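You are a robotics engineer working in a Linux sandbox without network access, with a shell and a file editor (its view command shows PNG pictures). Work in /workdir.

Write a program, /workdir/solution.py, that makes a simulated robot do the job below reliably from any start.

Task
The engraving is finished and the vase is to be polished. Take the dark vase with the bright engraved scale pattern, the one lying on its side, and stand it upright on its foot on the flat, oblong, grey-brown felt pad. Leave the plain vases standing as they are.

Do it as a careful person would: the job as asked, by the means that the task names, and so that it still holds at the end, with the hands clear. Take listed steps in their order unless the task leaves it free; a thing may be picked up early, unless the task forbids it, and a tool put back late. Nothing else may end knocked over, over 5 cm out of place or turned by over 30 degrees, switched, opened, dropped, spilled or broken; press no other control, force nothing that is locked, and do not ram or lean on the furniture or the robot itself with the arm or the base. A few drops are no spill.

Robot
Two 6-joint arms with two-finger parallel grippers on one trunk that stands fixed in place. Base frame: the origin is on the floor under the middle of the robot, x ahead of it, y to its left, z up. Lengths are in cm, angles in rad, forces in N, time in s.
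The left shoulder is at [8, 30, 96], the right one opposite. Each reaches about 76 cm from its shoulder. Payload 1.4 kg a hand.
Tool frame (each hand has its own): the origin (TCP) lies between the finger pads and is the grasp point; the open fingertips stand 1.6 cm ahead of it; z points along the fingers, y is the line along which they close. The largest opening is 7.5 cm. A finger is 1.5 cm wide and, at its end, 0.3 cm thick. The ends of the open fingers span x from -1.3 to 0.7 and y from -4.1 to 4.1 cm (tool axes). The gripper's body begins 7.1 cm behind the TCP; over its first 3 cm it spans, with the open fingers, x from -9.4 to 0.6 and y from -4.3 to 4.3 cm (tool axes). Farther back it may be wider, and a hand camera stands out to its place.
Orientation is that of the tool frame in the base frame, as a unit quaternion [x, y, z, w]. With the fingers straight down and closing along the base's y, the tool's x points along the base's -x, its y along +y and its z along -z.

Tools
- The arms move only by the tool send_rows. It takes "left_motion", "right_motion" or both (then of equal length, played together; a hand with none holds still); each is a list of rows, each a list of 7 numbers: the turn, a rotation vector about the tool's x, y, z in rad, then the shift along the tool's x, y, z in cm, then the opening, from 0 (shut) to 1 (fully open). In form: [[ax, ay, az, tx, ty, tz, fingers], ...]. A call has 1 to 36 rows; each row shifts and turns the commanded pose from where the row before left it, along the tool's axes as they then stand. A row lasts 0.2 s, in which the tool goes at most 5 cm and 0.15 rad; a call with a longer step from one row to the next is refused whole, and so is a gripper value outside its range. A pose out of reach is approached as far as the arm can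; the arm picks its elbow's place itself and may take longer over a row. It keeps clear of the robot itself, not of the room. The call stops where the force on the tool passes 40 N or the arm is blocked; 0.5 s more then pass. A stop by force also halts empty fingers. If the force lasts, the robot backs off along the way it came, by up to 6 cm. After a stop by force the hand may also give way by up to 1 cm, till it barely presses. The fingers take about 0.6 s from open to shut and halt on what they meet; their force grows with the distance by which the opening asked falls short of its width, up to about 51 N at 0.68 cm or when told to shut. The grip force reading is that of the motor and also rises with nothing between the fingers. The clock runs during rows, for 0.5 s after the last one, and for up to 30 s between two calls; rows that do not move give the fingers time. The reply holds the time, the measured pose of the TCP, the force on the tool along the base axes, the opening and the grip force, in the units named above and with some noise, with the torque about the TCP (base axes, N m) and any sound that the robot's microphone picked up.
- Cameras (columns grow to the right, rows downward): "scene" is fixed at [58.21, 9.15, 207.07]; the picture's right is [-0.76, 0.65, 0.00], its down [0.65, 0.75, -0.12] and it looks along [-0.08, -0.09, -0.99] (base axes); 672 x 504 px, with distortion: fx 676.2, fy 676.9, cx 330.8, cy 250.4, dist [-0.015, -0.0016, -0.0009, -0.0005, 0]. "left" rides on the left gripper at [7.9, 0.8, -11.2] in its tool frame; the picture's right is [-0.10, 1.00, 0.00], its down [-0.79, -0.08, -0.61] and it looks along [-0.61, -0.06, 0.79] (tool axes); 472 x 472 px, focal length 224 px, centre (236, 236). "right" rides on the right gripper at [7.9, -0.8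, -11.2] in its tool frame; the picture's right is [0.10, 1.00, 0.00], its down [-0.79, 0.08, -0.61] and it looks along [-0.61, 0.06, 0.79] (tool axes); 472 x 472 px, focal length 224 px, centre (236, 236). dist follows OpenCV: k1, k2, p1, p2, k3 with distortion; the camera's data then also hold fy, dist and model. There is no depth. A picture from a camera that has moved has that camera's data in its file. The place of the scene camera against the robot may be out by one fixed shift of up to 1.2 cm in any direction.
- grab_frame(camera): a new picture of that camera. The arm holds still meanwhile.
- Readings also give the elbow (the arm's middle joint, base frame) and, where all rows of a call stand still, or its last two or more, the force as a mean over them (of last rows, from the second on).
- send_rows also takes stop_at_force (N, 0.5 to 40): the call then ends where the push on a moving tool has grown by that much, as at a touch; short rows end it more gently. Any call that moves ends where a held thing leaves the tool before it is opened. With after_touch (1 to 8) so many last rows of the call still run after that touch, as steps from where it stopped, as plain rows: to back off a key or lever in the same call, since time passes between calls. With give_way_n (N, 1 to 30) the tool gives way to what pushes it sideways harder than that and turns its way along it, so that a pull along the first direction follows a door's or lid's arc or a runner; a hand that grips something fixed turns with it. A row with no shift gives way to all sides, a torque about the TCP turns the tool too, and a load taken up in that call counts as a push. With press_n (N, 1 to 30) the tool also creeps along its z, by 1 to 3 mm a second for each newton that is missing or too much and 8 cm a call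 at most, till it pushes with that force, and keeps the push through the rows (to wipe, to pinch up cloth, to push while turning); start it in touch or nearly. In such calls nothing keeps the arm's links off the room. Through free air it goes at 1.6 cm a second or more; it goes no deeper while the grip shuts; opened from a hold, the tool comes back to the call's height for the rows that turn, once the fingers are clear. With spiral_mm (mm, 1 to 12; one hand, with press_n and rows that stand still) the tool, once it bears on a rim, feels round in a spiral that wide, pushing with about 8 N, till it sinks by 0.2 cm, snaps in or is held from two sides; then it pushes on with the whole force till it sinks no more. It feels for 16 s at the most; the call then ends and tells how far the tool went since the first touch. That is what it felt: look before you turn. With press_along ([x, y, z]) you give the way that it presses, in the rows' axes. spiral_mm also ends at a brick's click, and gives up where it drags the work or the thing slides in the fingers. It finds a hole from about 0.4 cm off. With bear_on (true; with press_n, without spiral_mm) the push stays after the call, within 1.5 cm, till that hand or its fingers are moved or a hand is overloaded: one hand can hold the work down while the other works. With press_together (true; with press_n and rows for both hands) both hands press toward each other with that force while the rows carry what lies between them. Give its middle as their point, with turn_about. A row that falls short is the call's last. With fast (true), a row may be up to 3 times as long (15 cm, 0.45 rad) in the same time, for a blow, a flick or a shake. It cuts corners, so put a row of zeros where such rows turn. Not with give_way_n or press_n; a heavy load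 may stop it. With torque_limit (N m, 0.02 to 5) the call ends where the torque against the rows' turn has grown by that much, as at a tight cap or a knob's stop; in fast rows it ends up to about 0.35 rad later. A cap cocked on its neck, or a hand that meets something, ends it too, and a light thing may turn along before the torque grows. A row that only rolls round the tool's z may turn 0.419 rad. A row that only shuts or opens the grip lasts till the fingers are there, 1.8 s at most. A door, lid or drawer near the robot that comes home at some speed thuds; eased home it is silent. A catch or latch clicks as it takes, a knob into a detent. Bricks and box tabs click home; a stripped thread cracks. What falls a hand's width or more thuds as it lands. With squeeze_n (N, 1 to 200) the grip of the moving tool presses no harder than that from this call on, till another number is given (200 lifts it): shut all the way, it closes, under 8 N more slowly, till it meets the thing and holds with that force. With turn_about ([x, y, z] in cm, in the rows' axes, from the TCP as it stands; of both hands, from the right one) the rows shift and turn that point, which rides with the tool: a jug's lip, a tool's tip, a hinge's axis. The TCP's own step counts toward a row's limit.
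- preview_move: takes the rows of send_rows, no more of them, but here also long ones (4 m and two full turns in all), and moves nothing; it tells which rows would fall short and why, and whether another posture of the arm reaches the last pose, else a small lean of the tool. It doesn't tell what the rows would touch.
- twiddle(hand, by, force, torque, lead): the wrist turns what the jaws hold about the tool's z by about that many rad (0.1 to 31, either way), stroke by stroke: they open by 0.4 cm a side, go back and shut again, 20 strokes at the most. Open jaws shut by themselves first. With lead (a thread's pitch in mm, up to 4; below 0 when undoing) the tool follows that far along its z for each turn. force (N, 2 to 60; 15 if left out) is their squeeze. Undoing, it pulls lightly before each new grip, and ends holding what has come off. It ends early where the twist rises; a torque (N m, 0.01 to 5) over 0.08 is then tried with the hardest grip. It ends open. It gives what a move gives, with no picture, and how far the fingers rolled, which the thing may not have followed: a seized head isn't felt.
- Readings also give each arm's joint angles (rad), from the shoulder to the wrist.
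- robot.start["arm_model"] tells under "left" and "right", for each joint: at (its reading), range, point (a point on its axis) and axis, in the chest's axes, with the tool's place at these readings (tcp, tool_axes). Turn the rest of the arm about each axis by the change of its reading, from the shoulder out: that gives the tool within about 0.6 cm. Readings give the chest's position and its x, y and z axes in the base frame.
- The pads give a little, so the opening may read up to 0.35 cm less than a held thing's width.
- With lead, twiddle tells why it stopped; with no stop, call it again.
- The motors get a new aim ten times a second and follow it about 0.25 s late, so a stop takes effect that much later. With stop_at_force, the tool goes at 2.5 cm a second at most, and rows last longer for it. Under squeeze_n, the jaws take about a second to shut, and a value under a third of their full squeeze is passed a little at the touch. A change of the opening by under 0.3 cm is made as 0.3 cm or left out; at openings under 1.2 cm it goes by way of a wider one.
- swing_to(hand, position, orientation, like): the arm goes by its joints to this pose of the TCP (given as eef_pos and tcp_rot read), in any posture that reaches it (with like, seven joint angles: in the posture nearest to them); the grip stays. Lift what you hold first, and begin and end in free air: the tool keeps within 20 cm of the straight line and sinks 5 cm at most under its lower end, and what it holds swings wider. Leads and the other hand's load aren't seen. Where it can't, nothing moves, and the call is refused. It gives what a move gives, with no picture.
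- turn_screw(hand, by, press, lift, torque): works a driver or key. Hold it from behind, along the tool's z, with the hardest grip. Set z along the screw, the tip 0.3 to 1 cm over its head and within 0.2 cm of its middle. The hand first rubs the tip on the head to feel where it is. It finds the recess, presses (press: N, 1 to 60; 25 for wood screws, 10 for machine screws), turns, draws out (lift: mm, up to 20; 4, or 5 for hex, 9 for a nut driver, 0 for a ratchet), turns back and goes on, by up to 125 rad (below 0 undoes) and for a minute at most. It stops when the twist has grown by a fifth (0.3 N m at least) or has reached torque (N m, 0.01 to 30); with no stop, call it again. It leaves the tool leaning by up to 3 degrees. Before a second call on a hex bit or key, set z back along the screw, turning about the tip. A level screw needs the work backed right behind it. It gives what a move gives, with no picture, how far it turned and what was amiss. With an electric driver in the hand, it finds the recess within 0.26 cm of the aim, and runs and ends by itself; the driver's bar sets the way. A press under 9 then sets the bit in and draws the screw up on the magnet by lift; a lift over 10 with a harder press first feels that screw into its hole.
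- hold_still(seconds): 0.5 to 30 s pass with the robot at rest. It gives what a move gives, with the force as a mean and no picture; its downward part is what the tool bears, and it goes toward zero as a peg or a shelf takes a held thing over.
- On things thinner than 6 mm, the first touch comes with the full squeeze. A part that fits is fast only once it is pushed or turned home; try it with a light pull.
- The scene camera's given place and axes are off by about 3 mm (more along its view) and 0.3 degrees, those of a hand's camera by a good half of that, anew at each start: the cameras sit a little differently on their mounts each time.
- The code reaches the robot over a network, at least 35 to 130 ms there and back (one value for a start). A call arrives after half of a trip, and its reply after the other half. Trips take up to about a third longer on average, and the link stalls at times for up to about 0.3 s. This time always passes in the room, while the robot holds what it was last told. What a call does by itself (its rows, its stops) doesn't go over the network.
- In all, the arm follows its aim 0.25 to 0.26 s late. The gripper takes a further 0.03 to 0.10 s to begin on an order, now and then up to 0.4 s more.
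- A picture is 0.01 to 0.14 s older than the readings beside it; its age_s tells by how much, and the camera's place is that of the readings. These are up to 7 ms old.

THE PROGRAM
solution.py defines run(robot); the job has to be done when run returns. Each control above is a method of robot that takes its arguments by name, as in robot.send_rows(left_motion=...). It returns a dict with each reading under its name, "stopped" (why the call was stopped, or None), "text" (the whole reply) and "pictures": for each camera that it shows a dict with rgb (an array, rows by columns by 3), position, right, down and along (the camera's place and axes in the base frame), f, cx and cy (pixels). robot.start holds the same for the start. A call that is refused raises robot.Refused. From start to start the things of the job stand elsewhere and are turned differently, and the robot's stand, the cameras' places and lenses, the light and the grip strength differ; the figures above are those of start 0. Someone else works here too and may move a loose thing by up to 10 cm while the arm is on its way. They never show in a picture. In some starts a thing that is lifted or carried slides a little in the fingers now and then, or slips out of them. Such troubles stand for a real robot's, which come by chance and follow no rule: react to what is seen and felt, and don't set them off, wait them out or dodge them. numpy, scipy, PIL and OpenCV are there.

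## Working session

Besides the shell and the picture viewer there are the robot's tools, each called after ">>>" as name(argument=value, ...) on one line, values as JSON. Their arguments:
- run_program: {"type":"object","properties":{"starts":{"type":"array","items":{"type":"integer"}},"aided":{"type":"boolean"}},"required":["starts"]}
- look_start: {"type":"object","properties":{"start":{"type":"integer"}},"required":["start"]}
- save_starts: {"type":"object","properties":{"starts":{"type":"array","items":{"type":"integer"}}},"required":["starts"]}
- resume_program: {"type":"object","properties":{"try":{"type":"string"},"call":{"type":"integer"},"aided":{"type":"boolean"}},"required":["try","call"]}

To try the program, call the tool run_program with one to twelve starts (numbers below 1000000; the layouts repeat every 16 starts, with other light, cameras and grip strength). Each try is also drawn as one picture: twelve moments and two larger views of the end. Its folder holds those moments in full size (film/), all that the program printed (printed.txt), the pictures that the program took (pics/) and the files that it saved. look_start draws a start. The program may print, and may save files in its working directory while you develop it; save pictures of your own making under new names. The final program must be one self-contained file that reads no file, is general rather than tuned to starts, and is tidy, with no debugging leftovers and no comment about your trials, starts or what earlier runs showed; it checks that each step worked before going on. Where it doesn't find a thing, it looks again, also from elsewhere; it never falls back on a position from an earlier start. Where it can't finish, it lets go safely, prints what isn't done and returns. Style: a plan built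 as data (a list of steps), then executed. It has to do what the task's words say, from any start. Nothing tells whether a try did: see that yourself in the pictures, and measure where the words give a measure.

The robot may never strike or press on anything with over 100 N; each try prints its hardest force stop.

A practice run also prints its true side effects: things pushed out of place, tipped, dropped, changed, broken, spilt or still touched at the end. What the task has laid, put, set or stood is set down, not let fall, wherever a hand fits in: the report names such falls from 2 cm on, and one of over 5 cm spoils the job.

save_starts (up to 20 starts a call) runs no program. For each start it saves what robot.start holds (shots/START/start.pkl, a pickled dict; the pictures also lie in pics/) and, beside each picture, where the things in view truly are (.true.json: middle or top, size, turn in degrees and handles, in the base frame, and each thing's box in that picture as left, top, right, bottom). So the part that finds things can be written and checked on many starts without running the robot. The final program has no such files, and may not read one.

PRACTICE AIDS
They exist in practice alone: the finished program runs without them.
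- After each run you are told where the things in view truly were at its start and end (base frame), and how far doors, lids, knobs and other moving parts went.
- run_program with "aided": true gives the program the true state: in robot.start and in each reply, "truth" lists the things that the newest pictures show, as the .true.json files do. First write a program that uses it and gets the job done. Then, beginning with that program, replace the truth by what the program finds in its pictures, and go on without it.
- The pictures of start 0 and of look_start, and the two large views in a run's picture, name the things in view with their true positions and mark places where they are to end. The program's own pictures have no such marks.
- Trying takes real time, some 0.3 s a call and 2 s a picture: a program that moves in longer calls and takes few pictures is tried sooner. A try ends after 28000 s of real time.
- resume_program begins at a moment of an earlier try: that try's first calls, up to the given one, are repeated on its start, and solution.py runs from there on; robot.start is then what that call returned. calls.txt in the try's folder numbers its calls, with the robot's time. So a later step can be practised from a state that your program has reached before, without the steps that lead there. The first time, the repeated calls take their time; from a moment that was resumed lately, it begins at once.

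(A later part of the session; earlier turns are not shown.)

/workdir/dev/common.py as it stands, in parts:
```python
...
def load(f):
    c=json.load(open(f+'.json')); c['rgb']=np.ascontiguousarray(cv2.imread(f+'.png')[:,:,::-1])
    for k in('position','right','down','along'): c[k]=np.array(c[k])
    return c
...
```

View /workdir/pics/a.png

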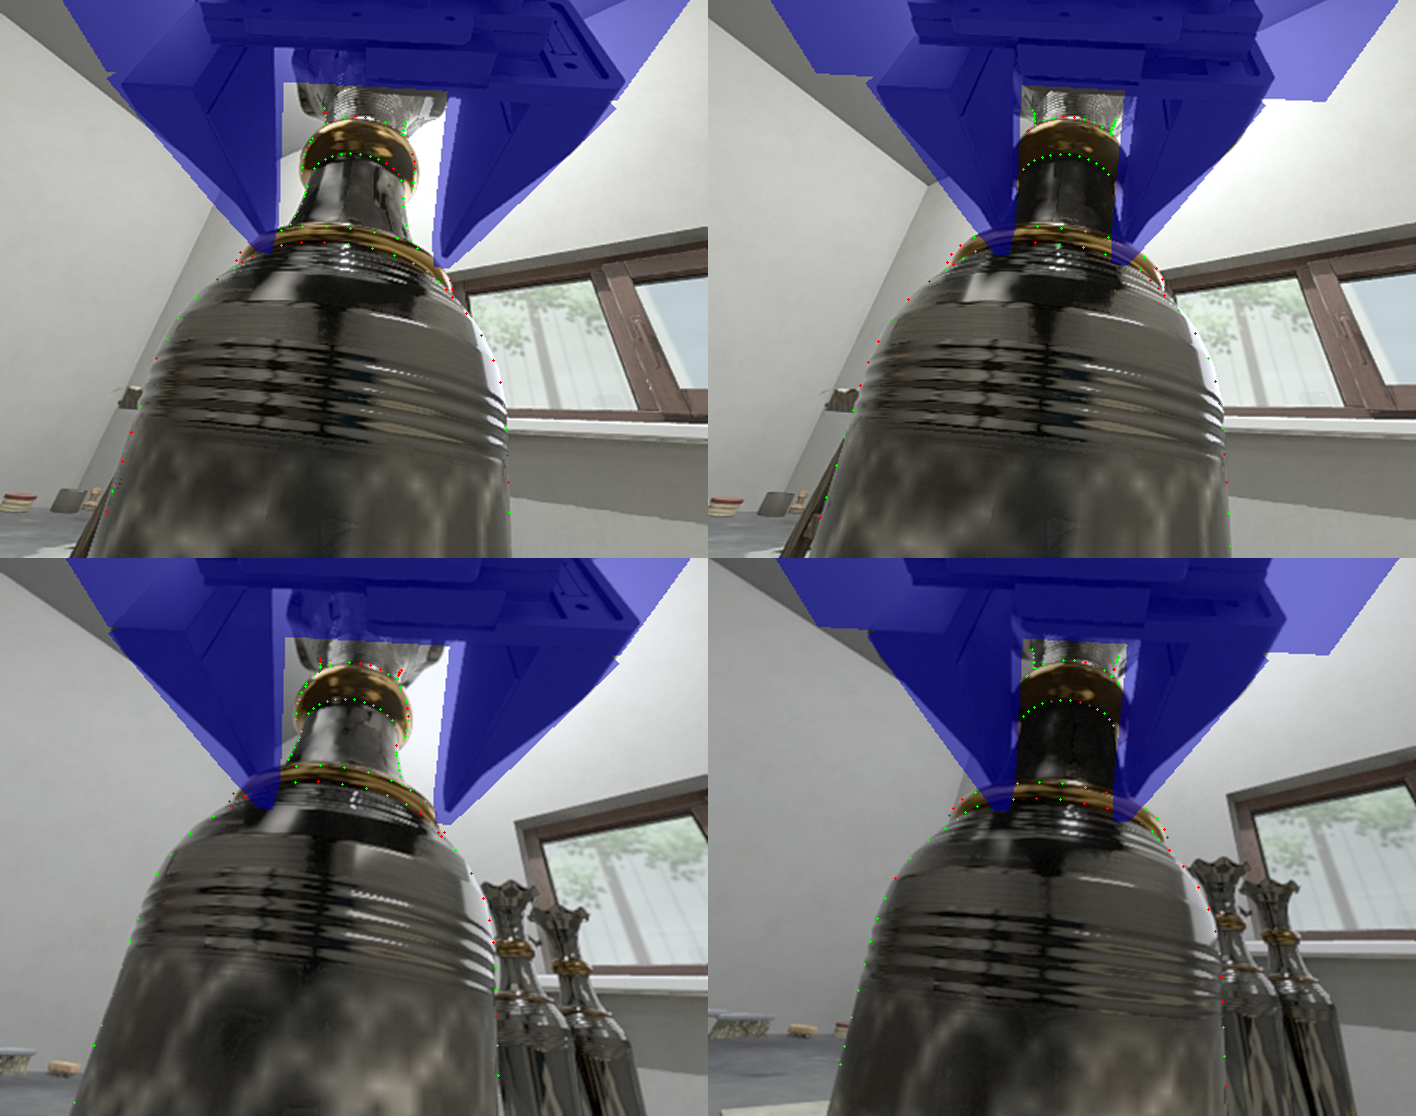

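```bash
cd /workdir; ls; ls dev; ls runs; echo; cat dev/kin.py; echo ------; cat dev/exp2.py
```

```text
dev
pics
runs
shots
solution.py
start0
common.py
exp1.py
exp2.py
fing.py
fit1.py
fit2.py
gold.py
kin.py
mont.py
ov.py
prof.pkl
prof.py
rim.py
sheet.py
t1.py
t2.py
t3.py
t4.py
t5.py
vis.py
vis2.py
002_start1
003_start0
004_start0
004_start13
004_start6
005_start0
005_start6
006_start6

import numpy as np
from scipy.spatial.transform import Rotation as Rot
from scipy.optimize import least_squares

def tool_axes(yaw, pitch=0.0, roll=0.0):
    """tool z heads along yaw, pitched down by pitch; roll about z"""
    z = np.array([np.cos(yaw)*np.cos(pitch), np.sin(yaw)*np.cos(pitch), -np.sin(pitch)])
    y = np.array([-np.sin(yaw), np.cos(yaw), 0.0])
    return np.column_stack([np.cross(y, z), y, z]) @ Rot.from_rotvec([0, 0, roll]).as_matrix()

class Model:
    def __init__(s, start, side):
        m = start['arm_model'][side]
        s.at = np.array(m['at']); s.rng = np.array(m['range'])
        c = np.array(start['chest position'])
        s.pt = np.array(m['point']) + c; s.ax = np.array(m['axis'])
        s.tcp = np.array(m['tcp']) + c; s.R0 = np.array(m['tool_axes']).T
        s.free = [i for i in range(7) if np.linalg.norm(s.ax[i]) > .5]
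    def fk(s, q, pts=False):
        R = np.eye(3); t = np.zeros(3); P=[]
        for i in s.free:
            P.append(R @ s.pt[i] + t)
            Ri = Rot.from_rotvec(s.ax[i]/np.linalg.norm(s.ax[i])*(q[i]-s.at[i])).as_matrix()
            t = R @ (s.pt[i] - Ri @ s.pt[i]) + t; R = R @ Ri
        if pts: return R @ s.tcp + t, R @ s.R0, np.array(P)
        return R @ s.tcp + t, R @ s.R0
    def ik(s, p, R, q0=None):
        q0 = s.at.copy() if q0 is None else np.array(q0, float)
        def full(x):
            q = np.zeros(7); q[s.free] = x; return q
        def f(x):
            a, b = s.fk(full(x))
            return np.r_[a - p, 30*Rot.from_matrix(b @ R.T).as_rotvec()]
        lo, hi = s.rng[s.free].T
        r = least_squares(f, np.clip(q0[s.free], lo+1e-3, hi-1e-3), bounds=(lo, hi))
        return full(r.x), np.linalg.norm(r.fun)
------
import pickle
LOG=[]; DAT=[]
K=np.array([80,80,1,80,10,10,10.])
def jac(M,q):
    p,R=M.fk(q); J=np.zeros((6,7))
    for i in M.free:
        d=q.copy(); d[i]+=1e-5; a,b=M.fk(d); J[:3,i]=(a-p)/1e-5/100; J[3:,i]=Rot.from_matrix(b@R.T).as_rotvec()/1e-5
    return J
def run(robot):
    np.set_printoptions(precision=2,suppress=True,linewidth=190)
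    s = robot.start
    M = {h: Model(s, h) for h in ('left','right')}
    S=dict(s); aim={}
    def upd(r): S.update(r); return r
    def pose(h): return np.array(S[h+'_eef_pos']), Rot.from_quat(S[h+'_tcp_rot']).as_matrix()
    def joints(h): return np.array(S[h+'_joint angles'])
    def swing(h, p, R):
        q, e = M[h].ik(np.array(p,float), R)
        upd(robot.swing_to(hand=h, position=[float(x) for x in p], orientation=[float(x) for x in Rot.from_matrix(R).as_quat()], like=[float(x) for x in q]))
        aim[h]=(np.array(p,float),R)
    def move(h,p,R,op,load=0,step=1.5,**kw):
        q,e=M[h].ik(p,R,joints(h)); qc=q+jac(M[h],q)[2]*load/K
        p,R=M[h].fk(qc)
        p0,R0=aim[h]; rv=Rot.from_matrix(R0.T@R).as_rotvec()
        n=int(min(32,max(1,np.ceil(max(np.linalg.norm(p-p0)/step,np.linalg.norm(rv)/.05)))))
        rows=[]
        for i in range(n):
            Ri=R0@Rot.from_rotvec(rv*i/n).as_matrix()
            rows.append([*map(float,rv/n),*map(float,Ri.T@(p-p0)/n),op])
        r=upd(robot.send_rows(**{h+'_motion':rows+[[0]*6+[op]]*4},**kw)); aim[h]=(p,R)
        if r['stopped']: print('STOP',r['stopped'])
        qm=M[h].ik(*pose(h),joints(h))[0]
        tau=jac(M[h],qm).T@np.r_[S[h+'_mean force'],S[h+'_wrist_torque']]
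        DAT.append((h,load,q,qc,qm,joints(h),tau,pose(h),aim[h]))
        extra=[l for l in r['text'].split('\n') if not any(l.startswith(k) for k in ('t:','left_','right_','chest'))]
        print('   load',load,'dq(mrad)',np.delete(1000*(qc-qm),2).round(),'tau',np.delete(-tau,2),extra if 'allow' not in ''.join(extra) or len(extra)>1 else '')
    def look(h,near):
        c=robot.grab_frame(camera=h)['pictures'][h]
        LOG.append((h,{k:v for k,v in S.items() if k!='pictures'},c))
        view=View(c,gripper_mask(c,*pose(h),S[h+'_gripper_width']))
        return find_vase(view,near)
    def say(tag,h):
        r=robot.grab_frame(camera='scene'); LOG.append(('scene',{k:v for k,v in S.items() if k!='pictures'},r['pictures']['scene'],r['truth']))
        t=[t for t in r['truth'] if t['name']=='engraved vase']
        p,R=pose(h)
        print(tag,'tcp',p,'pitch %.1f roll %.1f'%(np.degrees(-R[2,2]),np.degrees(R[2,1])),'F',S.get(h+'_mean force'),'w',S[h+'_gripper_width'],[(x['centre'],x['tilt'],x['foot_top_z'][0]) for x in t])
    T={t['name']:t for t in s['truth']}
    v = np.array(T['engraved vase']['centre'])-[0,0,20.2]; pad=np.array(T['felt pad']['centre'])
    B={'left':np.array([6,30,0.]),'right':np.array([6,-30,0.])}
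    def polar(h,p):
        d=(p-B[h])[:2]; return np.linalg.norm(d),np.arctan2(d[1],d[0])
    def cyl(h,r,a,z): return B[h]+[r*np.cos(a),r*np.sin(a),z]
    h=min(B,key=lambda h:max(polar(h,v)[0],polar(h,pad)[0])); o='left' if h=='right' else 'right'
    print('hand',h)
    r,a=polar(o,v); swing(o,cyl(o,25,a,114),tool_axes(a,.7))
    r,a=polar(h,v); swing(h,cyl(h,r-24,a,112),tool_axes(a,.7))
    print(robot.preview_move(**{h+'_motion':[[0,0,0,0,0,0,1]]})['text'])
    look(o,v)
    f=look(h,v)
    for back in (12,6,0):
        n=f['foot']+28.6*f['axis']; r,a=polar(h,n)
        R=tool_axes(a); roll=np.arcsin(f['axis']@R[:,1]); R=tool_axes(a,0,-roll)
        move(h,n-back*R[:,2],R,1); say('back%d'%back,h)
        f=look(h,f['foot']) or f
    p0,R0=pose(h)
    move(h,p0,R0,0); say('shut',h); look(h,v); look(o,v)
    for load in (2,4,5,6,7,8):
        move(h,p0,R0,0,load,step=1); say('load',h)
        if pose(h)[0][2]>p0[2]+1.2: break
    for dz in (2,4,5,4,2,4):
        move(h,p0+[0,0,dz],R0,0,load,step=.5); say('lift%d'%dz,h)
    look(h,v); look(o,v)
    r0,a0=polar(h,p0)
    for dr,da in ((-3,0),(0,0),(0,-.05),(0,0)):
        a=a0+da; move(h,cyl(h,r0+dr,a,p0[2]+4),Rot.from_rotvec([0,0,a-a0]).as_matrix()@R0,0,load); say('carry',h)
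    move(h,p0,R0,0,load,step=.5); say('down',h)
    for l in (4,2,0):
        move(h,p0,R0,0,l,step=.7); say('unload',h)
    p,R=pose(h); move(h,p,R,0); say('relax',h)
    for op in (.7,1):
        move(h,p,R,op); say('open',h); look(h,v)
    move(h,p-12*R[:,2],R,1); say('back',h); look(h,v); look(o,v)
    pickle.dump((s,LOG,DAT), open('log.pkl','wb'))
```

```bash
cd /workdir; cat dev/vis.py; echo ------; cat dev/vis2.py; echo -----; cat dev/common.py; echo ----; cat dev/rim.py | head -40; cat dev/sheet.py; nproc
```

```text
import cv2
import numpy as np
from scipy.spatial.transform import Rotation as Rot

UP = np.array([0.0, 0.0, 1.0])

# The vase as a body of revolution: (height over the foot's sole, radius).
PROFILE = np.array([
    (0.0, 4.64), (0.5, 4.55), (1.5, 4.08), (2.5, 3.53), (3.5, 2.94), (4.2, 2.86), (8.0, 3.27), (12.0, 3.66), (16.0, 4.08),
    (19.8, 4.5), (22.3, 4.8), (23.1, 4.79), (23.8, 4.66), (24.4, 4.37), (25.0, 3.95), (25.57, 3.58), (25.64, 3.74),
    (25.83, 3.8), (26.02, 3.74), (26.09, 3.55), (26.4, 3.15), (27.25, 2.55), (28.4, 2.29), (29.6, 2.12), (30.73, 2.12),
    (30.83, 2.39), (31.13, 2.53), (31.57, 2.6), (32.16, 2.6), (32.6, 2.53), (32.9, 2.39), (33.0, 1.98), (34.2, 2.03),
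    (35.4, 2.09), (36.4, 2.28), (37.4, 2.59), (38.4, 3.26), (39.5, 4.7)])
RING = (25.57, 26.09)
BEAD = (30.73, 33.0)


def unit(v):
    return v / np.linalg.norm(v, axis=-1, keepdims=True)


def radius(h):
    return np.interp(h, PROFILE[:, 0], PROFILE[:, 1], left=0.0, right=0.0)


def slope(h):
    return (np.interp(h + 0.12, *PROFILE.T) - np.interp(h - 0.12, *PROFILE.T)) / 0.24


class View:
    def __init__(self, pic, hidden=None):
        self.pos = np.array(pic["position"], float)
        self.axes = Rot.from_matrix(np.column_stack([pic["right"], pic["down"], pic["along"]])).as_matrix()
        self.focal = np.array([pic["f"], pic.get("fy", pic["f"])], float)
        self.centre = np.array([pic["cx"], pic["cy"]], float) - 0.5
        self.dist = np.array(pic.get("dist", np.zeros(5)), float)
        self.rgb = np.asarray(pic["rgb"], np.float32)
        soft = cv2.GaussianBlur(self.rgb, (0, 0), 0.7)
        r, g, b = np.moveaxis(soft, 2, 0)
        gold = (r + g - 2 * b) / (r + g + 2 * b + 40)
        self.gold = gold - np.median(gold)
        self.shade = np.sqrt(soft.mean(2) / 255)
        self.seen = np.ones(gold.shape, np.float32) if hidden is None else (~hidden).astype(np.float32)

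    def project(self, points):
        c = (points - self.pos) @ self.axes
        depth = np.maximum(c[..., 2], 1e-3)
        x, y = c[..., 0] / depth, c[..., 1] / depth
        k1, k2, p1, p2, k3 = self.dist
        s = np.minimum(x * x + y * y, 2.0)
        k = 1 + s * (k1 + s * (k2 + s * k3))
        bent = np.stack([x * k + 2 * p1 * x * y + p2 * (s + 2 * x * x), y * k + p1 * (s + 2 * y * y) + 2 * p2 * x * y], -1)
        return bent * self.focal + self.centre

    def ray(self, uv):
        xy = cv2.undistortPoints(((np.asarray(uv, float) - self.centre) / self.focal).reshape(-1, 1, 2), np.eye(3), self.dist)
        return unit(np.c_[xy[:, 0], np.ones(len(xy))] @ self.axes.T)

    @staticmethod
    def sample(image, uv):
        uv = np.atleast_3d(uv).astype(np.float32) if uv.ndim == 3 else uv[None].astype(np.float32)
        return cv2.remap(image, uv[..., 0], uv[..., 1], cv2.INTER_LINEAR, borderMode=cv2.BORDER_CONSTANT)


def outline(foot, axis, eye):
    """Points of the vase's visible edges: place, tangent, outward direction, whether a border of gold, height."""
    rel = eye - foot
    eye_h = rel @ axis
    eye_r = np.linalg.norm(rel - eye_h * axis)
    front = (rel - eye_h * axis) / eye_r
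    frame = np.array([front, np.cross(axis, front), axis])
    local_eye = np.array([eye_r, 0, eye_h])

    def surface(h, phi):
        r, k, c, s = radius(h), slope(h), np.cos(phi), np.sin(phi)
        return np.stack([r * c, r * s, h + 0 * c], -1), np.stack([k * c, k * s, 1 + 0 * c], -1), np.stack([-s, c, 0 * c], -1)

    def clear(p, margin):
        q = p[..., None, :] + unit(local_eye - p)[..., None, :] * np.linspace(0.3, 14, 28)[:, None]
        return (np.hypot(q[..., 0], q[..., 1]) > radius(q[..., 2]) - margin).all(-1)

    parts = []
    h = np.r_[0.3:3.4:0.6, 4.5:20:0.8, 20:25.5:0.5, 27:30.5:0.4, 33.5:37.6:0.4, 31.2:32.7:0.24, 25.83]
    cos = (radius(h) + slope(h) * (eye_h - h)) / eye_r
    h, cos = h[np.abs(cos) < 0.97], cos[np.abs(cos) < 0.97]
    for side in (-1, 1):
        p, up, _ = surface(h, side * np.arccos(cos))
        gold = ((h > BEAD[0]) & (h < BEAD[1])) | ((h > RING[0]) & (h < RING[1]))
        keep = clear(p, 0.04)
        parts.append([a[keep] for a in (p, up, p * [1, 1, 0], gold)])
    phi = np.linspace(-1.1, 1.1, 13)
    for low, high in (RING, BEAD):
        hs, phis = np.meshgrid(np.linspace(low, high, 25), phi)
        p, up, around = surface(hs, phis)
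        shown = ((np.cross(around, up) * (local_eye - p)).sum(-1) > 0) & clear(p, 0.02)
        rows = np.flatnonzero(shown.any(1))
        for sign, at in ((-1, shown.argmax(1)), (1, 24 - shown[:, ::-1].argmax(1))):
            parts.append([p[rows, at[rows]], around[rows, at[rows]], np.tile(sign * UP, (len(rows), 1)), np.ones(len(rows), bool)])
    if eye_h > 0:
        p, _, around = surface(0 * phi, phi)
        parts.append([p, around, p * [1, 1, 0] - UP, np.zeros(len(p), bool)])
    p, tangent, out, gold = (np.concatenate(a) for a in zip(*parts))
    return foot + p @ frame, tangent @ frame, out @ frame, gold, p[:, 2]


def edge_search(view, points, tangent, out, gold, reach):
    """Looks across each expected edge. Gives the picture's normals, and how far off and how strong the edge was found."""
    uv = view.project(points)
    along = unit(view.project(points + 0.01 * tangent) - uv)
    normal = along[:, ::-1] * [1, -1]
    normal *= np.sign(((view.project(points + 0.01 * out) - uv) * normal).sum(1))[:, None]
    step = max(0.5, reach / 12)
    offs = np.arange(-int(reach / step) - 1, int(reach / step) + 2) * step
    line = uv[:, None] + offs[:, None] * normal[:, None]
    gap = max(1.0, step) * normal[:, None]

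    def rise(image):
        return sum(view.sample(image, line + gap + k * along[:, None]) - view.sample(image, line - gap + k * along[:, None])
                   for k in (-1.5, 0, 1.5)) / 3

    lighter, duller = rise(view.shade), -rise(view.gold)
    strength = np.where(gold[:, None], duller / 0.12, np.maximum(lighter, -0.4 * lighter) / 0.10)
    seen = view.sample(view.seen, uv[:, None] + np.array([-3.0, 0, 3.0])[:, None] * normal[:, None]).min(1) > 0.99
    strength *= (view.sample(view.seen, line + 2 * gap) > 0.99) & (view.sample(view.seen, line - 2 * gap) > 0.99)
    peak = np.zeros_like(strength, bool)
    peak[:, 1:-1] = (strength[:, 1:-1] >= strength[:, :-2]) & (strength[:, 1:-1] > strength[:, 2:])
    rank = np.where(peak, np.tanh(strength) * np.exp(-(offs / reach) ** 2), 0)
    best = np.clip(rank.argmax(1), 1, len(offs) - 2)
    left, mid, right = (strength[np.arange(len(uv)), best + k] for k in (-1, 0, 1))
    shift = offs[best] + step * np.clip(0.5 * (right - left) / np.maximum(2 * mid - left - right, 1e-6), -0.5, 0.5)
    return uv, normal, shift, np.where(seen & (rank.max(1) > 0.15), np.tanh(mid), 0), seen


def fit_vase(view, foot, axis, reaches=(12, 8, 6, 4, 3, 2.5, 2, 2), lean=0.1):
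    expected = axis
    for reach in reaches:
        points, tangent, out, gold, hs = outline(foot, axis, view.pos)
        uv, normal, shift, weight, seen = edge_search(view, points, tangent, out, gold, reach)
        pivot = foot + 29 * axis
        across = unit(np.cross(axis, pivot - view.pos))
        turns = np.array([across, np.cross(axis, across)])
        moves = [np.broadcast_to(e, points.shape) for e in np.eye(3)] + [np.cross(t, points - pivot) for t in turns]
        jac = np.stack([((view.project(points + 1e-3 * m) - uv) * normal).sum(1) / 1e-3 for m in moves], 1)
        prior = np.diag([0.05, 0.05, 0.05, 4 / lean ** 2, 4 / lean ** 2])
        pull = np.r_[0, 0, 0, turns @ np.cross(axis, expected)]
        step = np.zeros(5)
        for scale in np.array([1, 0.6, 0.4, 0.3, 0.3]) * reach:
            w = weight / (1 + ((shift - jac @ step) / scale) ** 2) ** 2
            info = jac.T @ (w[:, None] * jac) + prior
            step = np.linalg.solve(info, jac.T @ (w * shift) + prior @ pull)
        axis = Rot.from_rotvec(step[3:] @ turns).apply(axis)
        foot = pivot + step[:3] - 29 * axis
    res = shift - jac @ step
    hit = (weight > 0.4) & (np.abs(res) < 1.2)
    return dict(foot=foot, axis=axis, dark=hit[seen & ~gold].mean() if (seen & ~gold).any() else 0, gold=hit[seen & gold].mean() if (seen & gold).any() else 0,
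                n=seen.sum(), ng=(seen & gold).sum(), dbg=(uv, normal, shift, weight, seen, gold, hs, res, points, out), sd=np.sqrt(np.diag(np.linalg.inv(info))))


def find_vase(view, near, axis=UP, within=20):
    count, labels, stats, centres = cv2.connectedComponentsWithStats(((view.gold > 0.2) & (view.seen > 0)).astype(np.uint8))
    fits = []
    for k in np.argsort(-stats[:, cv2.CC_STAT_AREA]):
        if k == 0 or stats[k, cv2.CC_STAT_AREA] < 30:
            continue
        rays = view.ray(np.argwhere(labels == k)[:, ::-1])
        sight = unit(rays.mean(0))
        side = rays @ unit(np.cross(axis, sight))
        bead = view.pos + sight * 5.3 / max(np.ptp(side), 1e-3)
        foot = bead - np.mean(BEAD) * axis
        if np.linalg.norm(foot - near) < within:
            for tip in (-0.1, 0, 0.1):
                leaning = unit(axis + tip * sight)
                fits.append(fit_vase(view, bead - np.mean(BEAD) * leaning, leaning))
    return max(fits, key=lambda f: f["dark"] + f["gold"], default=None)


def gripper_mask(pic, tcp, rot, width):
    view = View(pic)
    mask = np.zeros(view.gold.shape, np.uint8)
    half = width / 2
    solids = [[(x, s * (half + y), z) for x, y, z in ((0.8, -0.15, 1.8), (-0.7, -0.15, 1.8), (0.8, 0.45, 1.8), (0.8, 1.2, -1.0), (0.8, -0.15, -6.5), (-8.5, -0.15, -6.5), (0.8, 2.4, -6.5))] for s in (-1, 1)]
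    solids.append([(x, y, z) for x in (0.6, -9.4) for y in (-6.2, 6.2) for z in (-6.6, -13)])
    for solid in solids:
        uv = view.project(tcp + np.array(solid) @ rot.T)
        cv2.fillConvexPoly(mask, cv2.convexHull(uv.clip(-2000, 2000).round().astype(np.int32)), 1)
    return mask > 0
------
from vis import *
TABLE_Z = 72.1
PAD_SIZE = np.array([19.2, 16.4, 1.9])
MOUTH = ((38.6, 2.8), (39.6, 4.8))


def grid(origin, axes, half, cell):
    steps = np.arange(-round(half / cell), round(half / cell) + 1) * cell
    return origin + steps[None, :, None] * axes[0] + steps[:, None, None] * axes[1]


def shifted(image, dx, dy):
    return cv2.warpAffine(image, np.float32([[1, 0, -dx], [0, 1, -dy]]), image.shape[::-1])


def find_mouths(view, near, half, cell=0.2):
    """Upright vases seen from above, their feet within a square about near; gives (score, foot), the best first."""
    score = 0
    feet = grid(near, np.eye(3), half + 6, cell)
    for (height, r), sign, gap, full, share in zip(MOUTH, (-1, 1), (0.25, 0.5), (0.12, 0.3), (0.6, 0.4)):
        uv = view.project(feet + height * UP)
        level = np.log(view.sample(view.shade, uv) + 0.02) * 2
        seen = np.floor(view.sample(view.seen, uv) + 0.01)
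        for angle in np.linspace(0, 2 * np.pi, 32, endpoint=False):
            way = np.array([np.cos(angle), np.sin(angle)]) / cell
            rise = shifted(level, *way * (r + gap)) - shifted(level, *way * (r - gap))
            score = score + share / 32 * np.tanh(sign * rise / full) * shifted(seen, *way * (r + gap + 0.2))
    peaks = np.argwhere((score == cv2.dilate(score, np.ones((25, 25)))) & (score > 0.2))
    return sorted(((score[i, j], feet[i, j]) for i, j in peaks), key=lambda m: -m[0])


def find_pad(view, near, half, up=UP, cell=0.4, avoid=None):
    """The best grey-brown oblong of the pad's size whose top lies in the plane through near; gives (score, middle)."""
    def plane(angle):
        across = unit(np.cross(up, [np.cos(angle), np.sin(angle), 0]))
        axes = np.array([np.cross(across, up), across])
        return axes, grid(near, axes, half + 11, cell)

    colour = np.log(cv2.GaussianBlur(view.rgb, (0, 0), 1.2) + 2)
    uv = view.project(plane(0)[1])
    shown = view.sample(colour, uv)[view.sample(view.seen, uv) > 0.99]
    if len(shown) < 500:
        return 0.0, near
    cloth = np.median(shown[shown.sum(1) >= np.percentile(shown.sum(1), 70)], axis=0)
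    r, g, b = np.moveaxis(colour - cloth, 2, 0)
    felt = np.exp(-((g + 0.6) / 0.55) ** 4) * np.clip(((r + b) / 2 - g) / 0.03, 0, 1) * np.exp(-((r - b) / 0.16) ** 2) * view.seen
    level = np.where(view.seen > 0, np.log(view.shade + 0.02) * 2, -9).astype(np.float32)
    best = (0.0, near)
    for angle in np.radians(np.arange(0, 180, 3)):
        axes, top = plane(angle)
        uv = view.project(top)
        inside = view.sample(felt.astype(np.float32), uv)
        upper, lower = (view.sample(level, at) for at in (uv, view.project(top - PAD_SIZE[2] * up)))
        score = 0
        for k, sign in ((0, -1), (0, 1), (1, -1), (1, 1)):
            way = sign * np.eye(2)[k]
            beyond = np.where((view.pos - top) @ (way @ axes) > 0, shifted(lower, *way * 2), shifted(upper, *way * 2))
            edge = np.tanh(np.maximum(beyond - shifted(upper, *-way * 1.5), 0) / 0.35) * shifted(inside, *-way * 3)
            length = [1, 1]
            length[1 - k] = int((PAD_SIZE[1 - k] - 1) / cell) | 1
            score = score + shifted(cv2.blur(edge, length), *way * PAD_SIZE[k] / 2 / cell) / 4
        score = cv2.GaussianBlur(score, (0, 0), 1)
        if avoid is not None: score[np.linalg.norm(top-avoid,axis=2)<9]=0
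        at = np.unravel_index(score.argmax(), score.shape)
        if score[at] > best[0]:
            best = (score[at], top[at])
    return best
-----
import pickle,sys,json,cv2; sys.path.insert(0,'/workdir/dev')
from kin import *
np.set_printoptions(precision=2,suppress=True,linewidth=170)
def load(f):
    c=json.load(open(f+'.json')); c['rgb']=np.ascontiguousarray(cv2.imread(f+'.png')[:,:,::-1])
    for k in('position','right','down','along'): c[k]=np.array(c[k])
    return c
def proj(c,P):
    d=P-c['position']; z=d@c['along']
    return np.stack([c['cx']+c['f']*(d@c['right'])/z, c['cy']+c['f']*(d@c['down'])/z],-1)
def save(n,im): cv2.imwrite('/workdir/pics/'+n,np.ascontiguousarray(im[:,:,::-1]))
----
from common import *
from vis import *
def shots(ids):
    for i in ids:
        s=pickle.load(open(f'/workdir/shots/{i}/start.pkl','rb'))
        T={t['name']:t for t in json.load(open(f'/workdir/shots/{i}/pics/000_scene.true.json'))['things']}
        yield i,s,T
if __name__=='__main__':
    outs=[]; 
    for i,s,T in shots(range(16)):
        v=View(s['pictures']['scene']); c=np.array(T['engraved vase']['centre'])
        a,b=np.meshgrid(np.arange(-8,8,1/11),np.arange(-8,8,1/11))
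        im=v.sample(v.rgb,v.project(np.stack([c[0]+a,c[1]-b,111.6+0*a],-1)))
        outs.append((255*(im/255)**.6).astype(np.uint8))
    s,L=pickle.load(open('/workdir/runs/005_start6/log.pkl','rb'))
    for e in [e for e in L if e[0]=='scene'][3:19:2]:
        v=View(e[2]); c=np.array([t for t in e[3] if t['name']=='engraved vase'][0]['centre'])
        im=v.sample(v.rgb,v.project(np.stack([c[0]+a,c[1]-b,c[2]+19.3+0*a],-1)))
        outs.append((255*(im/255)**.6).astype(np.uint8))
    save('a.png',np.vstack([np.hstack(outs[k:k+8]) for k in (0,8,16)]))
import sys
from PIL import Image, ImageDraw
out=sys.argv[1]; S=int(sys.argv[2]); fs=sys.argv[3:]
cols=1416//S; rows=(len(fs)+cols-1)//cols
W=Image.new('RGB',(S*cols,S*rows))
for j,f in enumerate(fs):
    im=Image.open(f).convert('RGB')
    if im.width==472: im=im.rotate(180)
    im.thumbnail((S,S),Image.LANCZOS)
    ImageDraw.Draw(im).text((5,5),f.split('/')[-1],fill=(255,255,0))
    W.paste(im,((j%cols)*S,(j//cols)*S))
W.save(out)
2
```

View /workdir/start0/pics/000_scene.png

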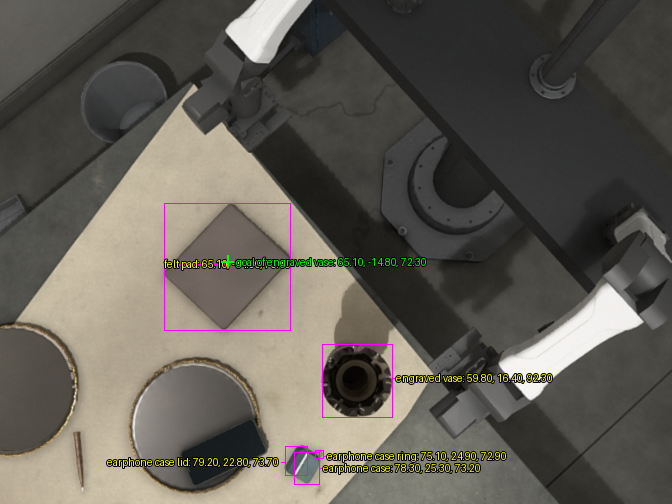

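```bash
cd /workdir; cat runs/006_start6/printed.txt | cut -c1-230; ls runs/006_start6; cat shots/0/pics/000_scene.true.json | python -c "
import json,sys
for t in json.load(sys.stdin)['things']: print(t)"
```

```text
hand right
every row is in reach
   load 0 dq(mrad) [-7. 12. -1. -4. -6. -1.] tau [-0.05  1.23  0.92  0.52  0.01 -0.01] 
back12 tcp [ 52.42  -0.51 100.63] pitch -0.4 roll 1.1 F [-0.37, -0.11, 2.36] w 7.5 [([61.4, 5.6, 92.3], 0, 72.1)]
   load 0 dq(mrad) [ -5.  12. -17.  15.  -5.   7.] tau [-0.06  0.43 -0.91 -0.14  0.04  0.02] 
back6 tcp [ 56.76   2.46 101.17] pitch -0.6 roll 1.6 F [-4.89, -3.07, 0.08] w 7.5 [([61.4, 5.6, 92.3], 0, 72.1)]
   load 0 dq(mrad) [-2. 10. -8.  9. -4.  3.] tau [ 0.03  0.77 -0.74 -0.1  -0.01  0.  ] 
back0 tcp [ 61.73   5.65 101.44] pitch -0.6 roll 1.6 F [-5.95, -3.85, 0.49] w 7.5 [([61.4, 5.6, 92.3], 0, 72.1)]
   load 0 dq(mrad) [-1.  0. -1.  2. -3. -7.] tau [ 0.12  0.26  0.1   0.14 -0.01 -0.11] 
shut tcp [ 61.69   5.71 101.49] pitch -0.7 roll 2.0 F [-0.43, -0.55, 0.16] w 4.88 [([61.4, 5.5, 92.3], 0, 72.1)]
   load 2 dq(mrad) [  2. -16. -10. -45.   1.  -7.] tau [-0.32 -1.23 -1.52 -0.61  0.08 -0.14] 
load tcp [ 61.79   5.63 101.61] pitch -0.9 roll 2.0 F [-3.18, -1.45, -2.4] w 4.88 [([61.5, 5.5, 92.3], 0, 72.1)]
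   load 4 dq(mrad) [  1. -30. -22. -94.  -2. -10.] tau [ 0.13 -2.69 -1.82 -0.86 -0.06 -0.06] 
load tcp [ 61.77   5.63 101.7 ] pitch -1.0 roll 2.2 F [0.55, 0.18, -4.44] w 4.88 [([61.5, 5.5, 92.3], 0, 72.1)]
   load 5 dq(mrad) [   1.  -38.  -27. -116.   -2.   -9.] tau [-0.23 -2.88 -1.72 -0.93  0.03 -0.08] 
load tcp [ 61.78   5.64 101.78] pitch -1.1 roll 2.1 F [1.5, 1.43, -4.37] w 4.88 [([61.5, 5.5, 92.3], 0, 72.1)]
   load 6 dq(mrad) [   1.  -46.  -33. -137.   -0.   -9.] tau [-0.12 -3.35 -2.16 -1.17  0.04 -0.07] 
load tcp [ 61.8    5.63 101.84] pitch -1.3 roll 2.2 F [1.26, 1.01, -5.05] w 4.88 [([61.5, 5.5, 92.3], 0, 72.1)]
   load 7 dq(mrad) [  -0.  -53.  -38. -163.   -3.   -8.] tau [ 0.07 -4.56 -3.35 -1.69 -0.03 -0.08] 
load tcp [ 61.77   5.69 101.9 ] pitch -1.3 roll 2.1 F [-0.03, -0.1, -7.19] w 4.86 [([61.5, 5.5, 92.3], 0, 72.1)]
   load 8 dq(mrad) [  -1.  -61.  -44. -188.   -3.   -9.] tau [-0.05 -5.22 -3.61 -1.89 -0.   -0.06] 
load tcp [ 61.74   5.73 101.93] pitch -1.3 roll 2.2 F [0.95, 0.74, -8.02] w 4.86 [([61.4, 5.5, 92.3], 0, 72.1)]
   load 8 dq(mrad) [   0.  -86.  -57. -169.    1.   -7.] tau [ 0.16 -7.23 -4.85 -2.43 -0.07 -0.03] 
lift2 tcp [ 61.81   5.73 102.16] pitch -0.2 roll 2.1 F [2.0, 1.07, -11.34] w 4.86 [([61.4, 5.5, 92.4], 1, 72.1)]
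   load 8 dq(mrad) [   2.  -89.  -59. -187.   -0.   -8.] tau [-0.11 -7.71 -5.47 -2.69  0.03 -0.08] 
lift4 tcp [ 61.88   5.62 103.45] pitch 1.1 roll 2.1 F [0.95, 0.78, -12.08] w 4.86 [([61.2, 5.4, 93.7], 3, 73.2)]
   load 8 dq(mrad) [   1.  -91.  -60. -186.   -1.   -8.] tau [-0.09 -7.31 -5.3  -2.59  0.01 -0.04] 
lift5 tcp [ 61.89   5.68 104.34] pitch 1.2 roll 2.1 F [0.5, 0.52, -11.48] w 4.86 [([61.2, 5.4, 94.6], 3, 74.0)]
   load 8 dq(mrad) [  -1.  -80.  -38. -211.   -3.   -9.] tau [ 0.2  -5.02 -2.66 -1.45 -0.05 -0.06] 
lift4 tcp [ 61.86   5.8  104.48] pitch 0.7 roll 2.2 F [5.17, 2.96, -6.91] w 4.86 [([61.3, 5.4, 94.8], 2, 74.3)]
   load 8 dq(mrad) [  -0.  -55.  -39. -216.   -1.   -8.] tau [ 0.04 -3.97 -2.8  -1.48  0.02 -0.05] 
lift2 tcp [ 61.67   5.64 103.84] pitch -0.3 roll 2.1 F [0.89, 0.42, -5.92] w 4.86 [([61.2, 5.4, 94.2], 1, 73.8)]
   load 8 dq(mrad) [  -1.  -80.  -63. -187.   -3.   -6.] tau [-0.05 -7.26 -5.62 -2.73 -0.01 -0.06] 
lift4 tcp [ 61.71   5.66 103.86] pitch 0.8 roll 2.0 F [-1.15, -0.6, -11.68] w 4.86 [([61.1, 5.3, 94.1], 3, 73.6)]
   load 8 dq(mrad) [   0.  -89.  -36. -209.   -2.   -9.] tau [-0.   -6.14 -2.86 -1.68 -0.02 -0.04] 
carry tcp [ 59.48   4.21 103.9 ] pitch 1.2 roll 2.1 F [7.69, 4.96, -8.74] w 4.86 [([58.8, 3.8, 94.2], 3, 73.7)]
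   load 8 dq(mrad) [  -1.  -43.  -61. -179.   -2.   -9.] tau [ 0.17 -4.06 -4.83 -2.18 -0.05 -0.05] 
carry tcp [ 61.45   5.53 106.5 ] pitch -1.9 roll 2.2 F [-7.88, -5.32, -8.12] w 4.86 [([61.2, 5.4, 96.9], 0, 76.7)]
   load 8 dq(mrad) [  -0.  -51.  -59. -186.   -5.   -4.] tau [ 0.17 -3.8  -3.09 -1.53 -0.05  0.01] 
carry tcp [ 63.26   2.68 105.94] pitch -1.2 roll 1.9 F [-0.91, -0.8, -6.12] w 4.86 [([62.9, 2.5, 96.3], 1, 76.1)]
   load 8 dq(mrad) [   5.  -51.  -59. -185.    1.   -3.] tau [ 0.05 -4.37 -4.05 -1.91 -0.03 -0.03] 
carry tcp [ 61.7    5.27 105.96] pitch -1.2 roll 1.8 F [-3.47, -2.23, -7.61] w 4.86 [([61.4, 5.0, 96.3], 1, 76.1)]
   load 8 dq(mrad) [   4.  -51.  -41. -210.    3.   -4.] tau [ 0.05 -3.31 -2.48 -1.31  0.01 -0.01] 
down tcp [ 61.76   5.49 102.13] pitch -0.7 roll 1.9 F [0.01, -0.14, -5.0] w 4.86 [([61.4, 5.1, 92.5], 1, 72.2)]
   load 4 dq(mrad) [   1.  -21.  -22. -113.   -0.   -2.] tau [ 0.18 -1.73 -1.42 -0.73 -0.02 -0.04] 
unload tcp [ 61.67   5.53 101.77] pitch -0.3 roll 1.8 F [-0.43, -0.66, -2.67] w 4.86 [([61.4, 5.1, 92.4], 1, 72.0)]
   load 2 dq(mrad) [  1.  -8.  -9. -67.  -0.  -4.] tau [ 0.    0.   -0.13 -0.1   0.04 -0.05] 
unload tcp [ 61.7    5.56 101.63] pitch -0.2 roll 1.8 F [-0.42, -0.38, 0.12] w 4.86 [([61.4, 5.1, 92.4], 1, 72.0)]
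   load 0 dq(mrad) [  2.   7.   2. -20.  -0.  -3.] tau [ 0.13  0.87  0.41  0.2  -0.02 -0.02] 
unload tcp [ 61.72   5.48 101.51] pitch -0.0 roll 1.8 F [-0.82, -0.8, 1.4] w 4.86 [([61.4, 5.1, 92.3], 1, 72.0)]
   load 0 dq(mrad) [ 2.  0. -3.  6.  3. -1.] tau [-0.05  0.58  0.66  0.38 -0.   -0.03] 
relax tcp [ 61.75   5.4  101.53] pitch -0.2 roll 1.8 F [0.82, 0.64, 0.75] w 4.86 [([61.4, 5.1, 92.4], 1, 72.0)]
   load 0 dq(mrad) [ 2.  0. -2.  5.  3. -1.] tau [ 0.04 -0.    0.05  0.04 -0.01  0.01] 
open tcp [ 61.75   5.41 101.55] pitch -0.2 roll 1.8 F [0.18, 0.05, -0.07] w 5.28 [([61.4, 5.1, 92.4], 1, 72.0)]
   load 0 dq(mrad) [ 2.  0. -2.  5.  3. -1.] tau [ 0.07 -0.03 -0.   -0.02 -0.06 -0.  ] 
open tcp [ 61.74   5.42 101.55] pitch -0.2 roll 1.8 F [0.12, 0.04, 0.0] w 7.48 [([61.4, 5.1, 92.4], 1, 72.0)]
   load 0 dq(mrad) [  3. -16.   5.  -6.   6.  -2.] tau [ 0.11 -0.95  0.39 -0.13 -0.02  0.01] 
back tcp [ 51.73  -0.88 100.75] pitch 1.0 roll 1.9 F [4.33, 2.46, -1.22] w 7.48 [([61.4, 5.1, 92.4], 1, 72.0)]
calls.txt
film
film.png
log.pkl
pics
printed.txt
solution.py
{'name': 'engraved vase', 'centre': [59.8, 16.4, 92.3], 'size': [9.8, 9.6, 40.4], 'yaw': -58.0, 'tilt': 0, 'foot_top_z': [72.1, 112.5], 'box': [322, 344, 392, 417]}
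{'name': 'felt pad', 'centre': [65.1, -14.8, 73.1], 'corners': [[75.5, -21.9, 73.1], [73.7, -5.6, 73.1], [54.6, -7.8, 73.1], [56.4, -24.1, 73.1]], 'top_z': 74.0, 'box': [164, 203, 290, 330]}
{'name': 'earphone case ring', 'centre': [75.1, 24.9, 72.9], 'moves': 'turns', 'axis': [-0.31, 0.95, 0.0], 'pivot': [75.6, 25.1, 72.9], 'now': -0.0, 'shut_open': [0.0, 75.0], 'box': [315, 450, 323, 458]}
{'name': 'earphone case', 'centre': [78.3, 25.3, 73.2], 'size': [5.2, 3.5, 2.2], 'yaw': -162.0, 'tilt': 0, 'foot_top_z': [72.1, 74.3], 'box': [294, 452, 319, 484]}
{'name': 'earphone case lid', 'centre': [79.2, 22.8, 73.7], 'handles': [[79.3, 22.1, 73.9]], 'moves': 'turns', 'axis': [-0.95, -0.31, 0.0], 'pivot': [78.8, 23.6, 73.8], 'now': 28.0, 'shut_open': [0.0, 100.0], 'box': [285, 446, 307, 475]}
```

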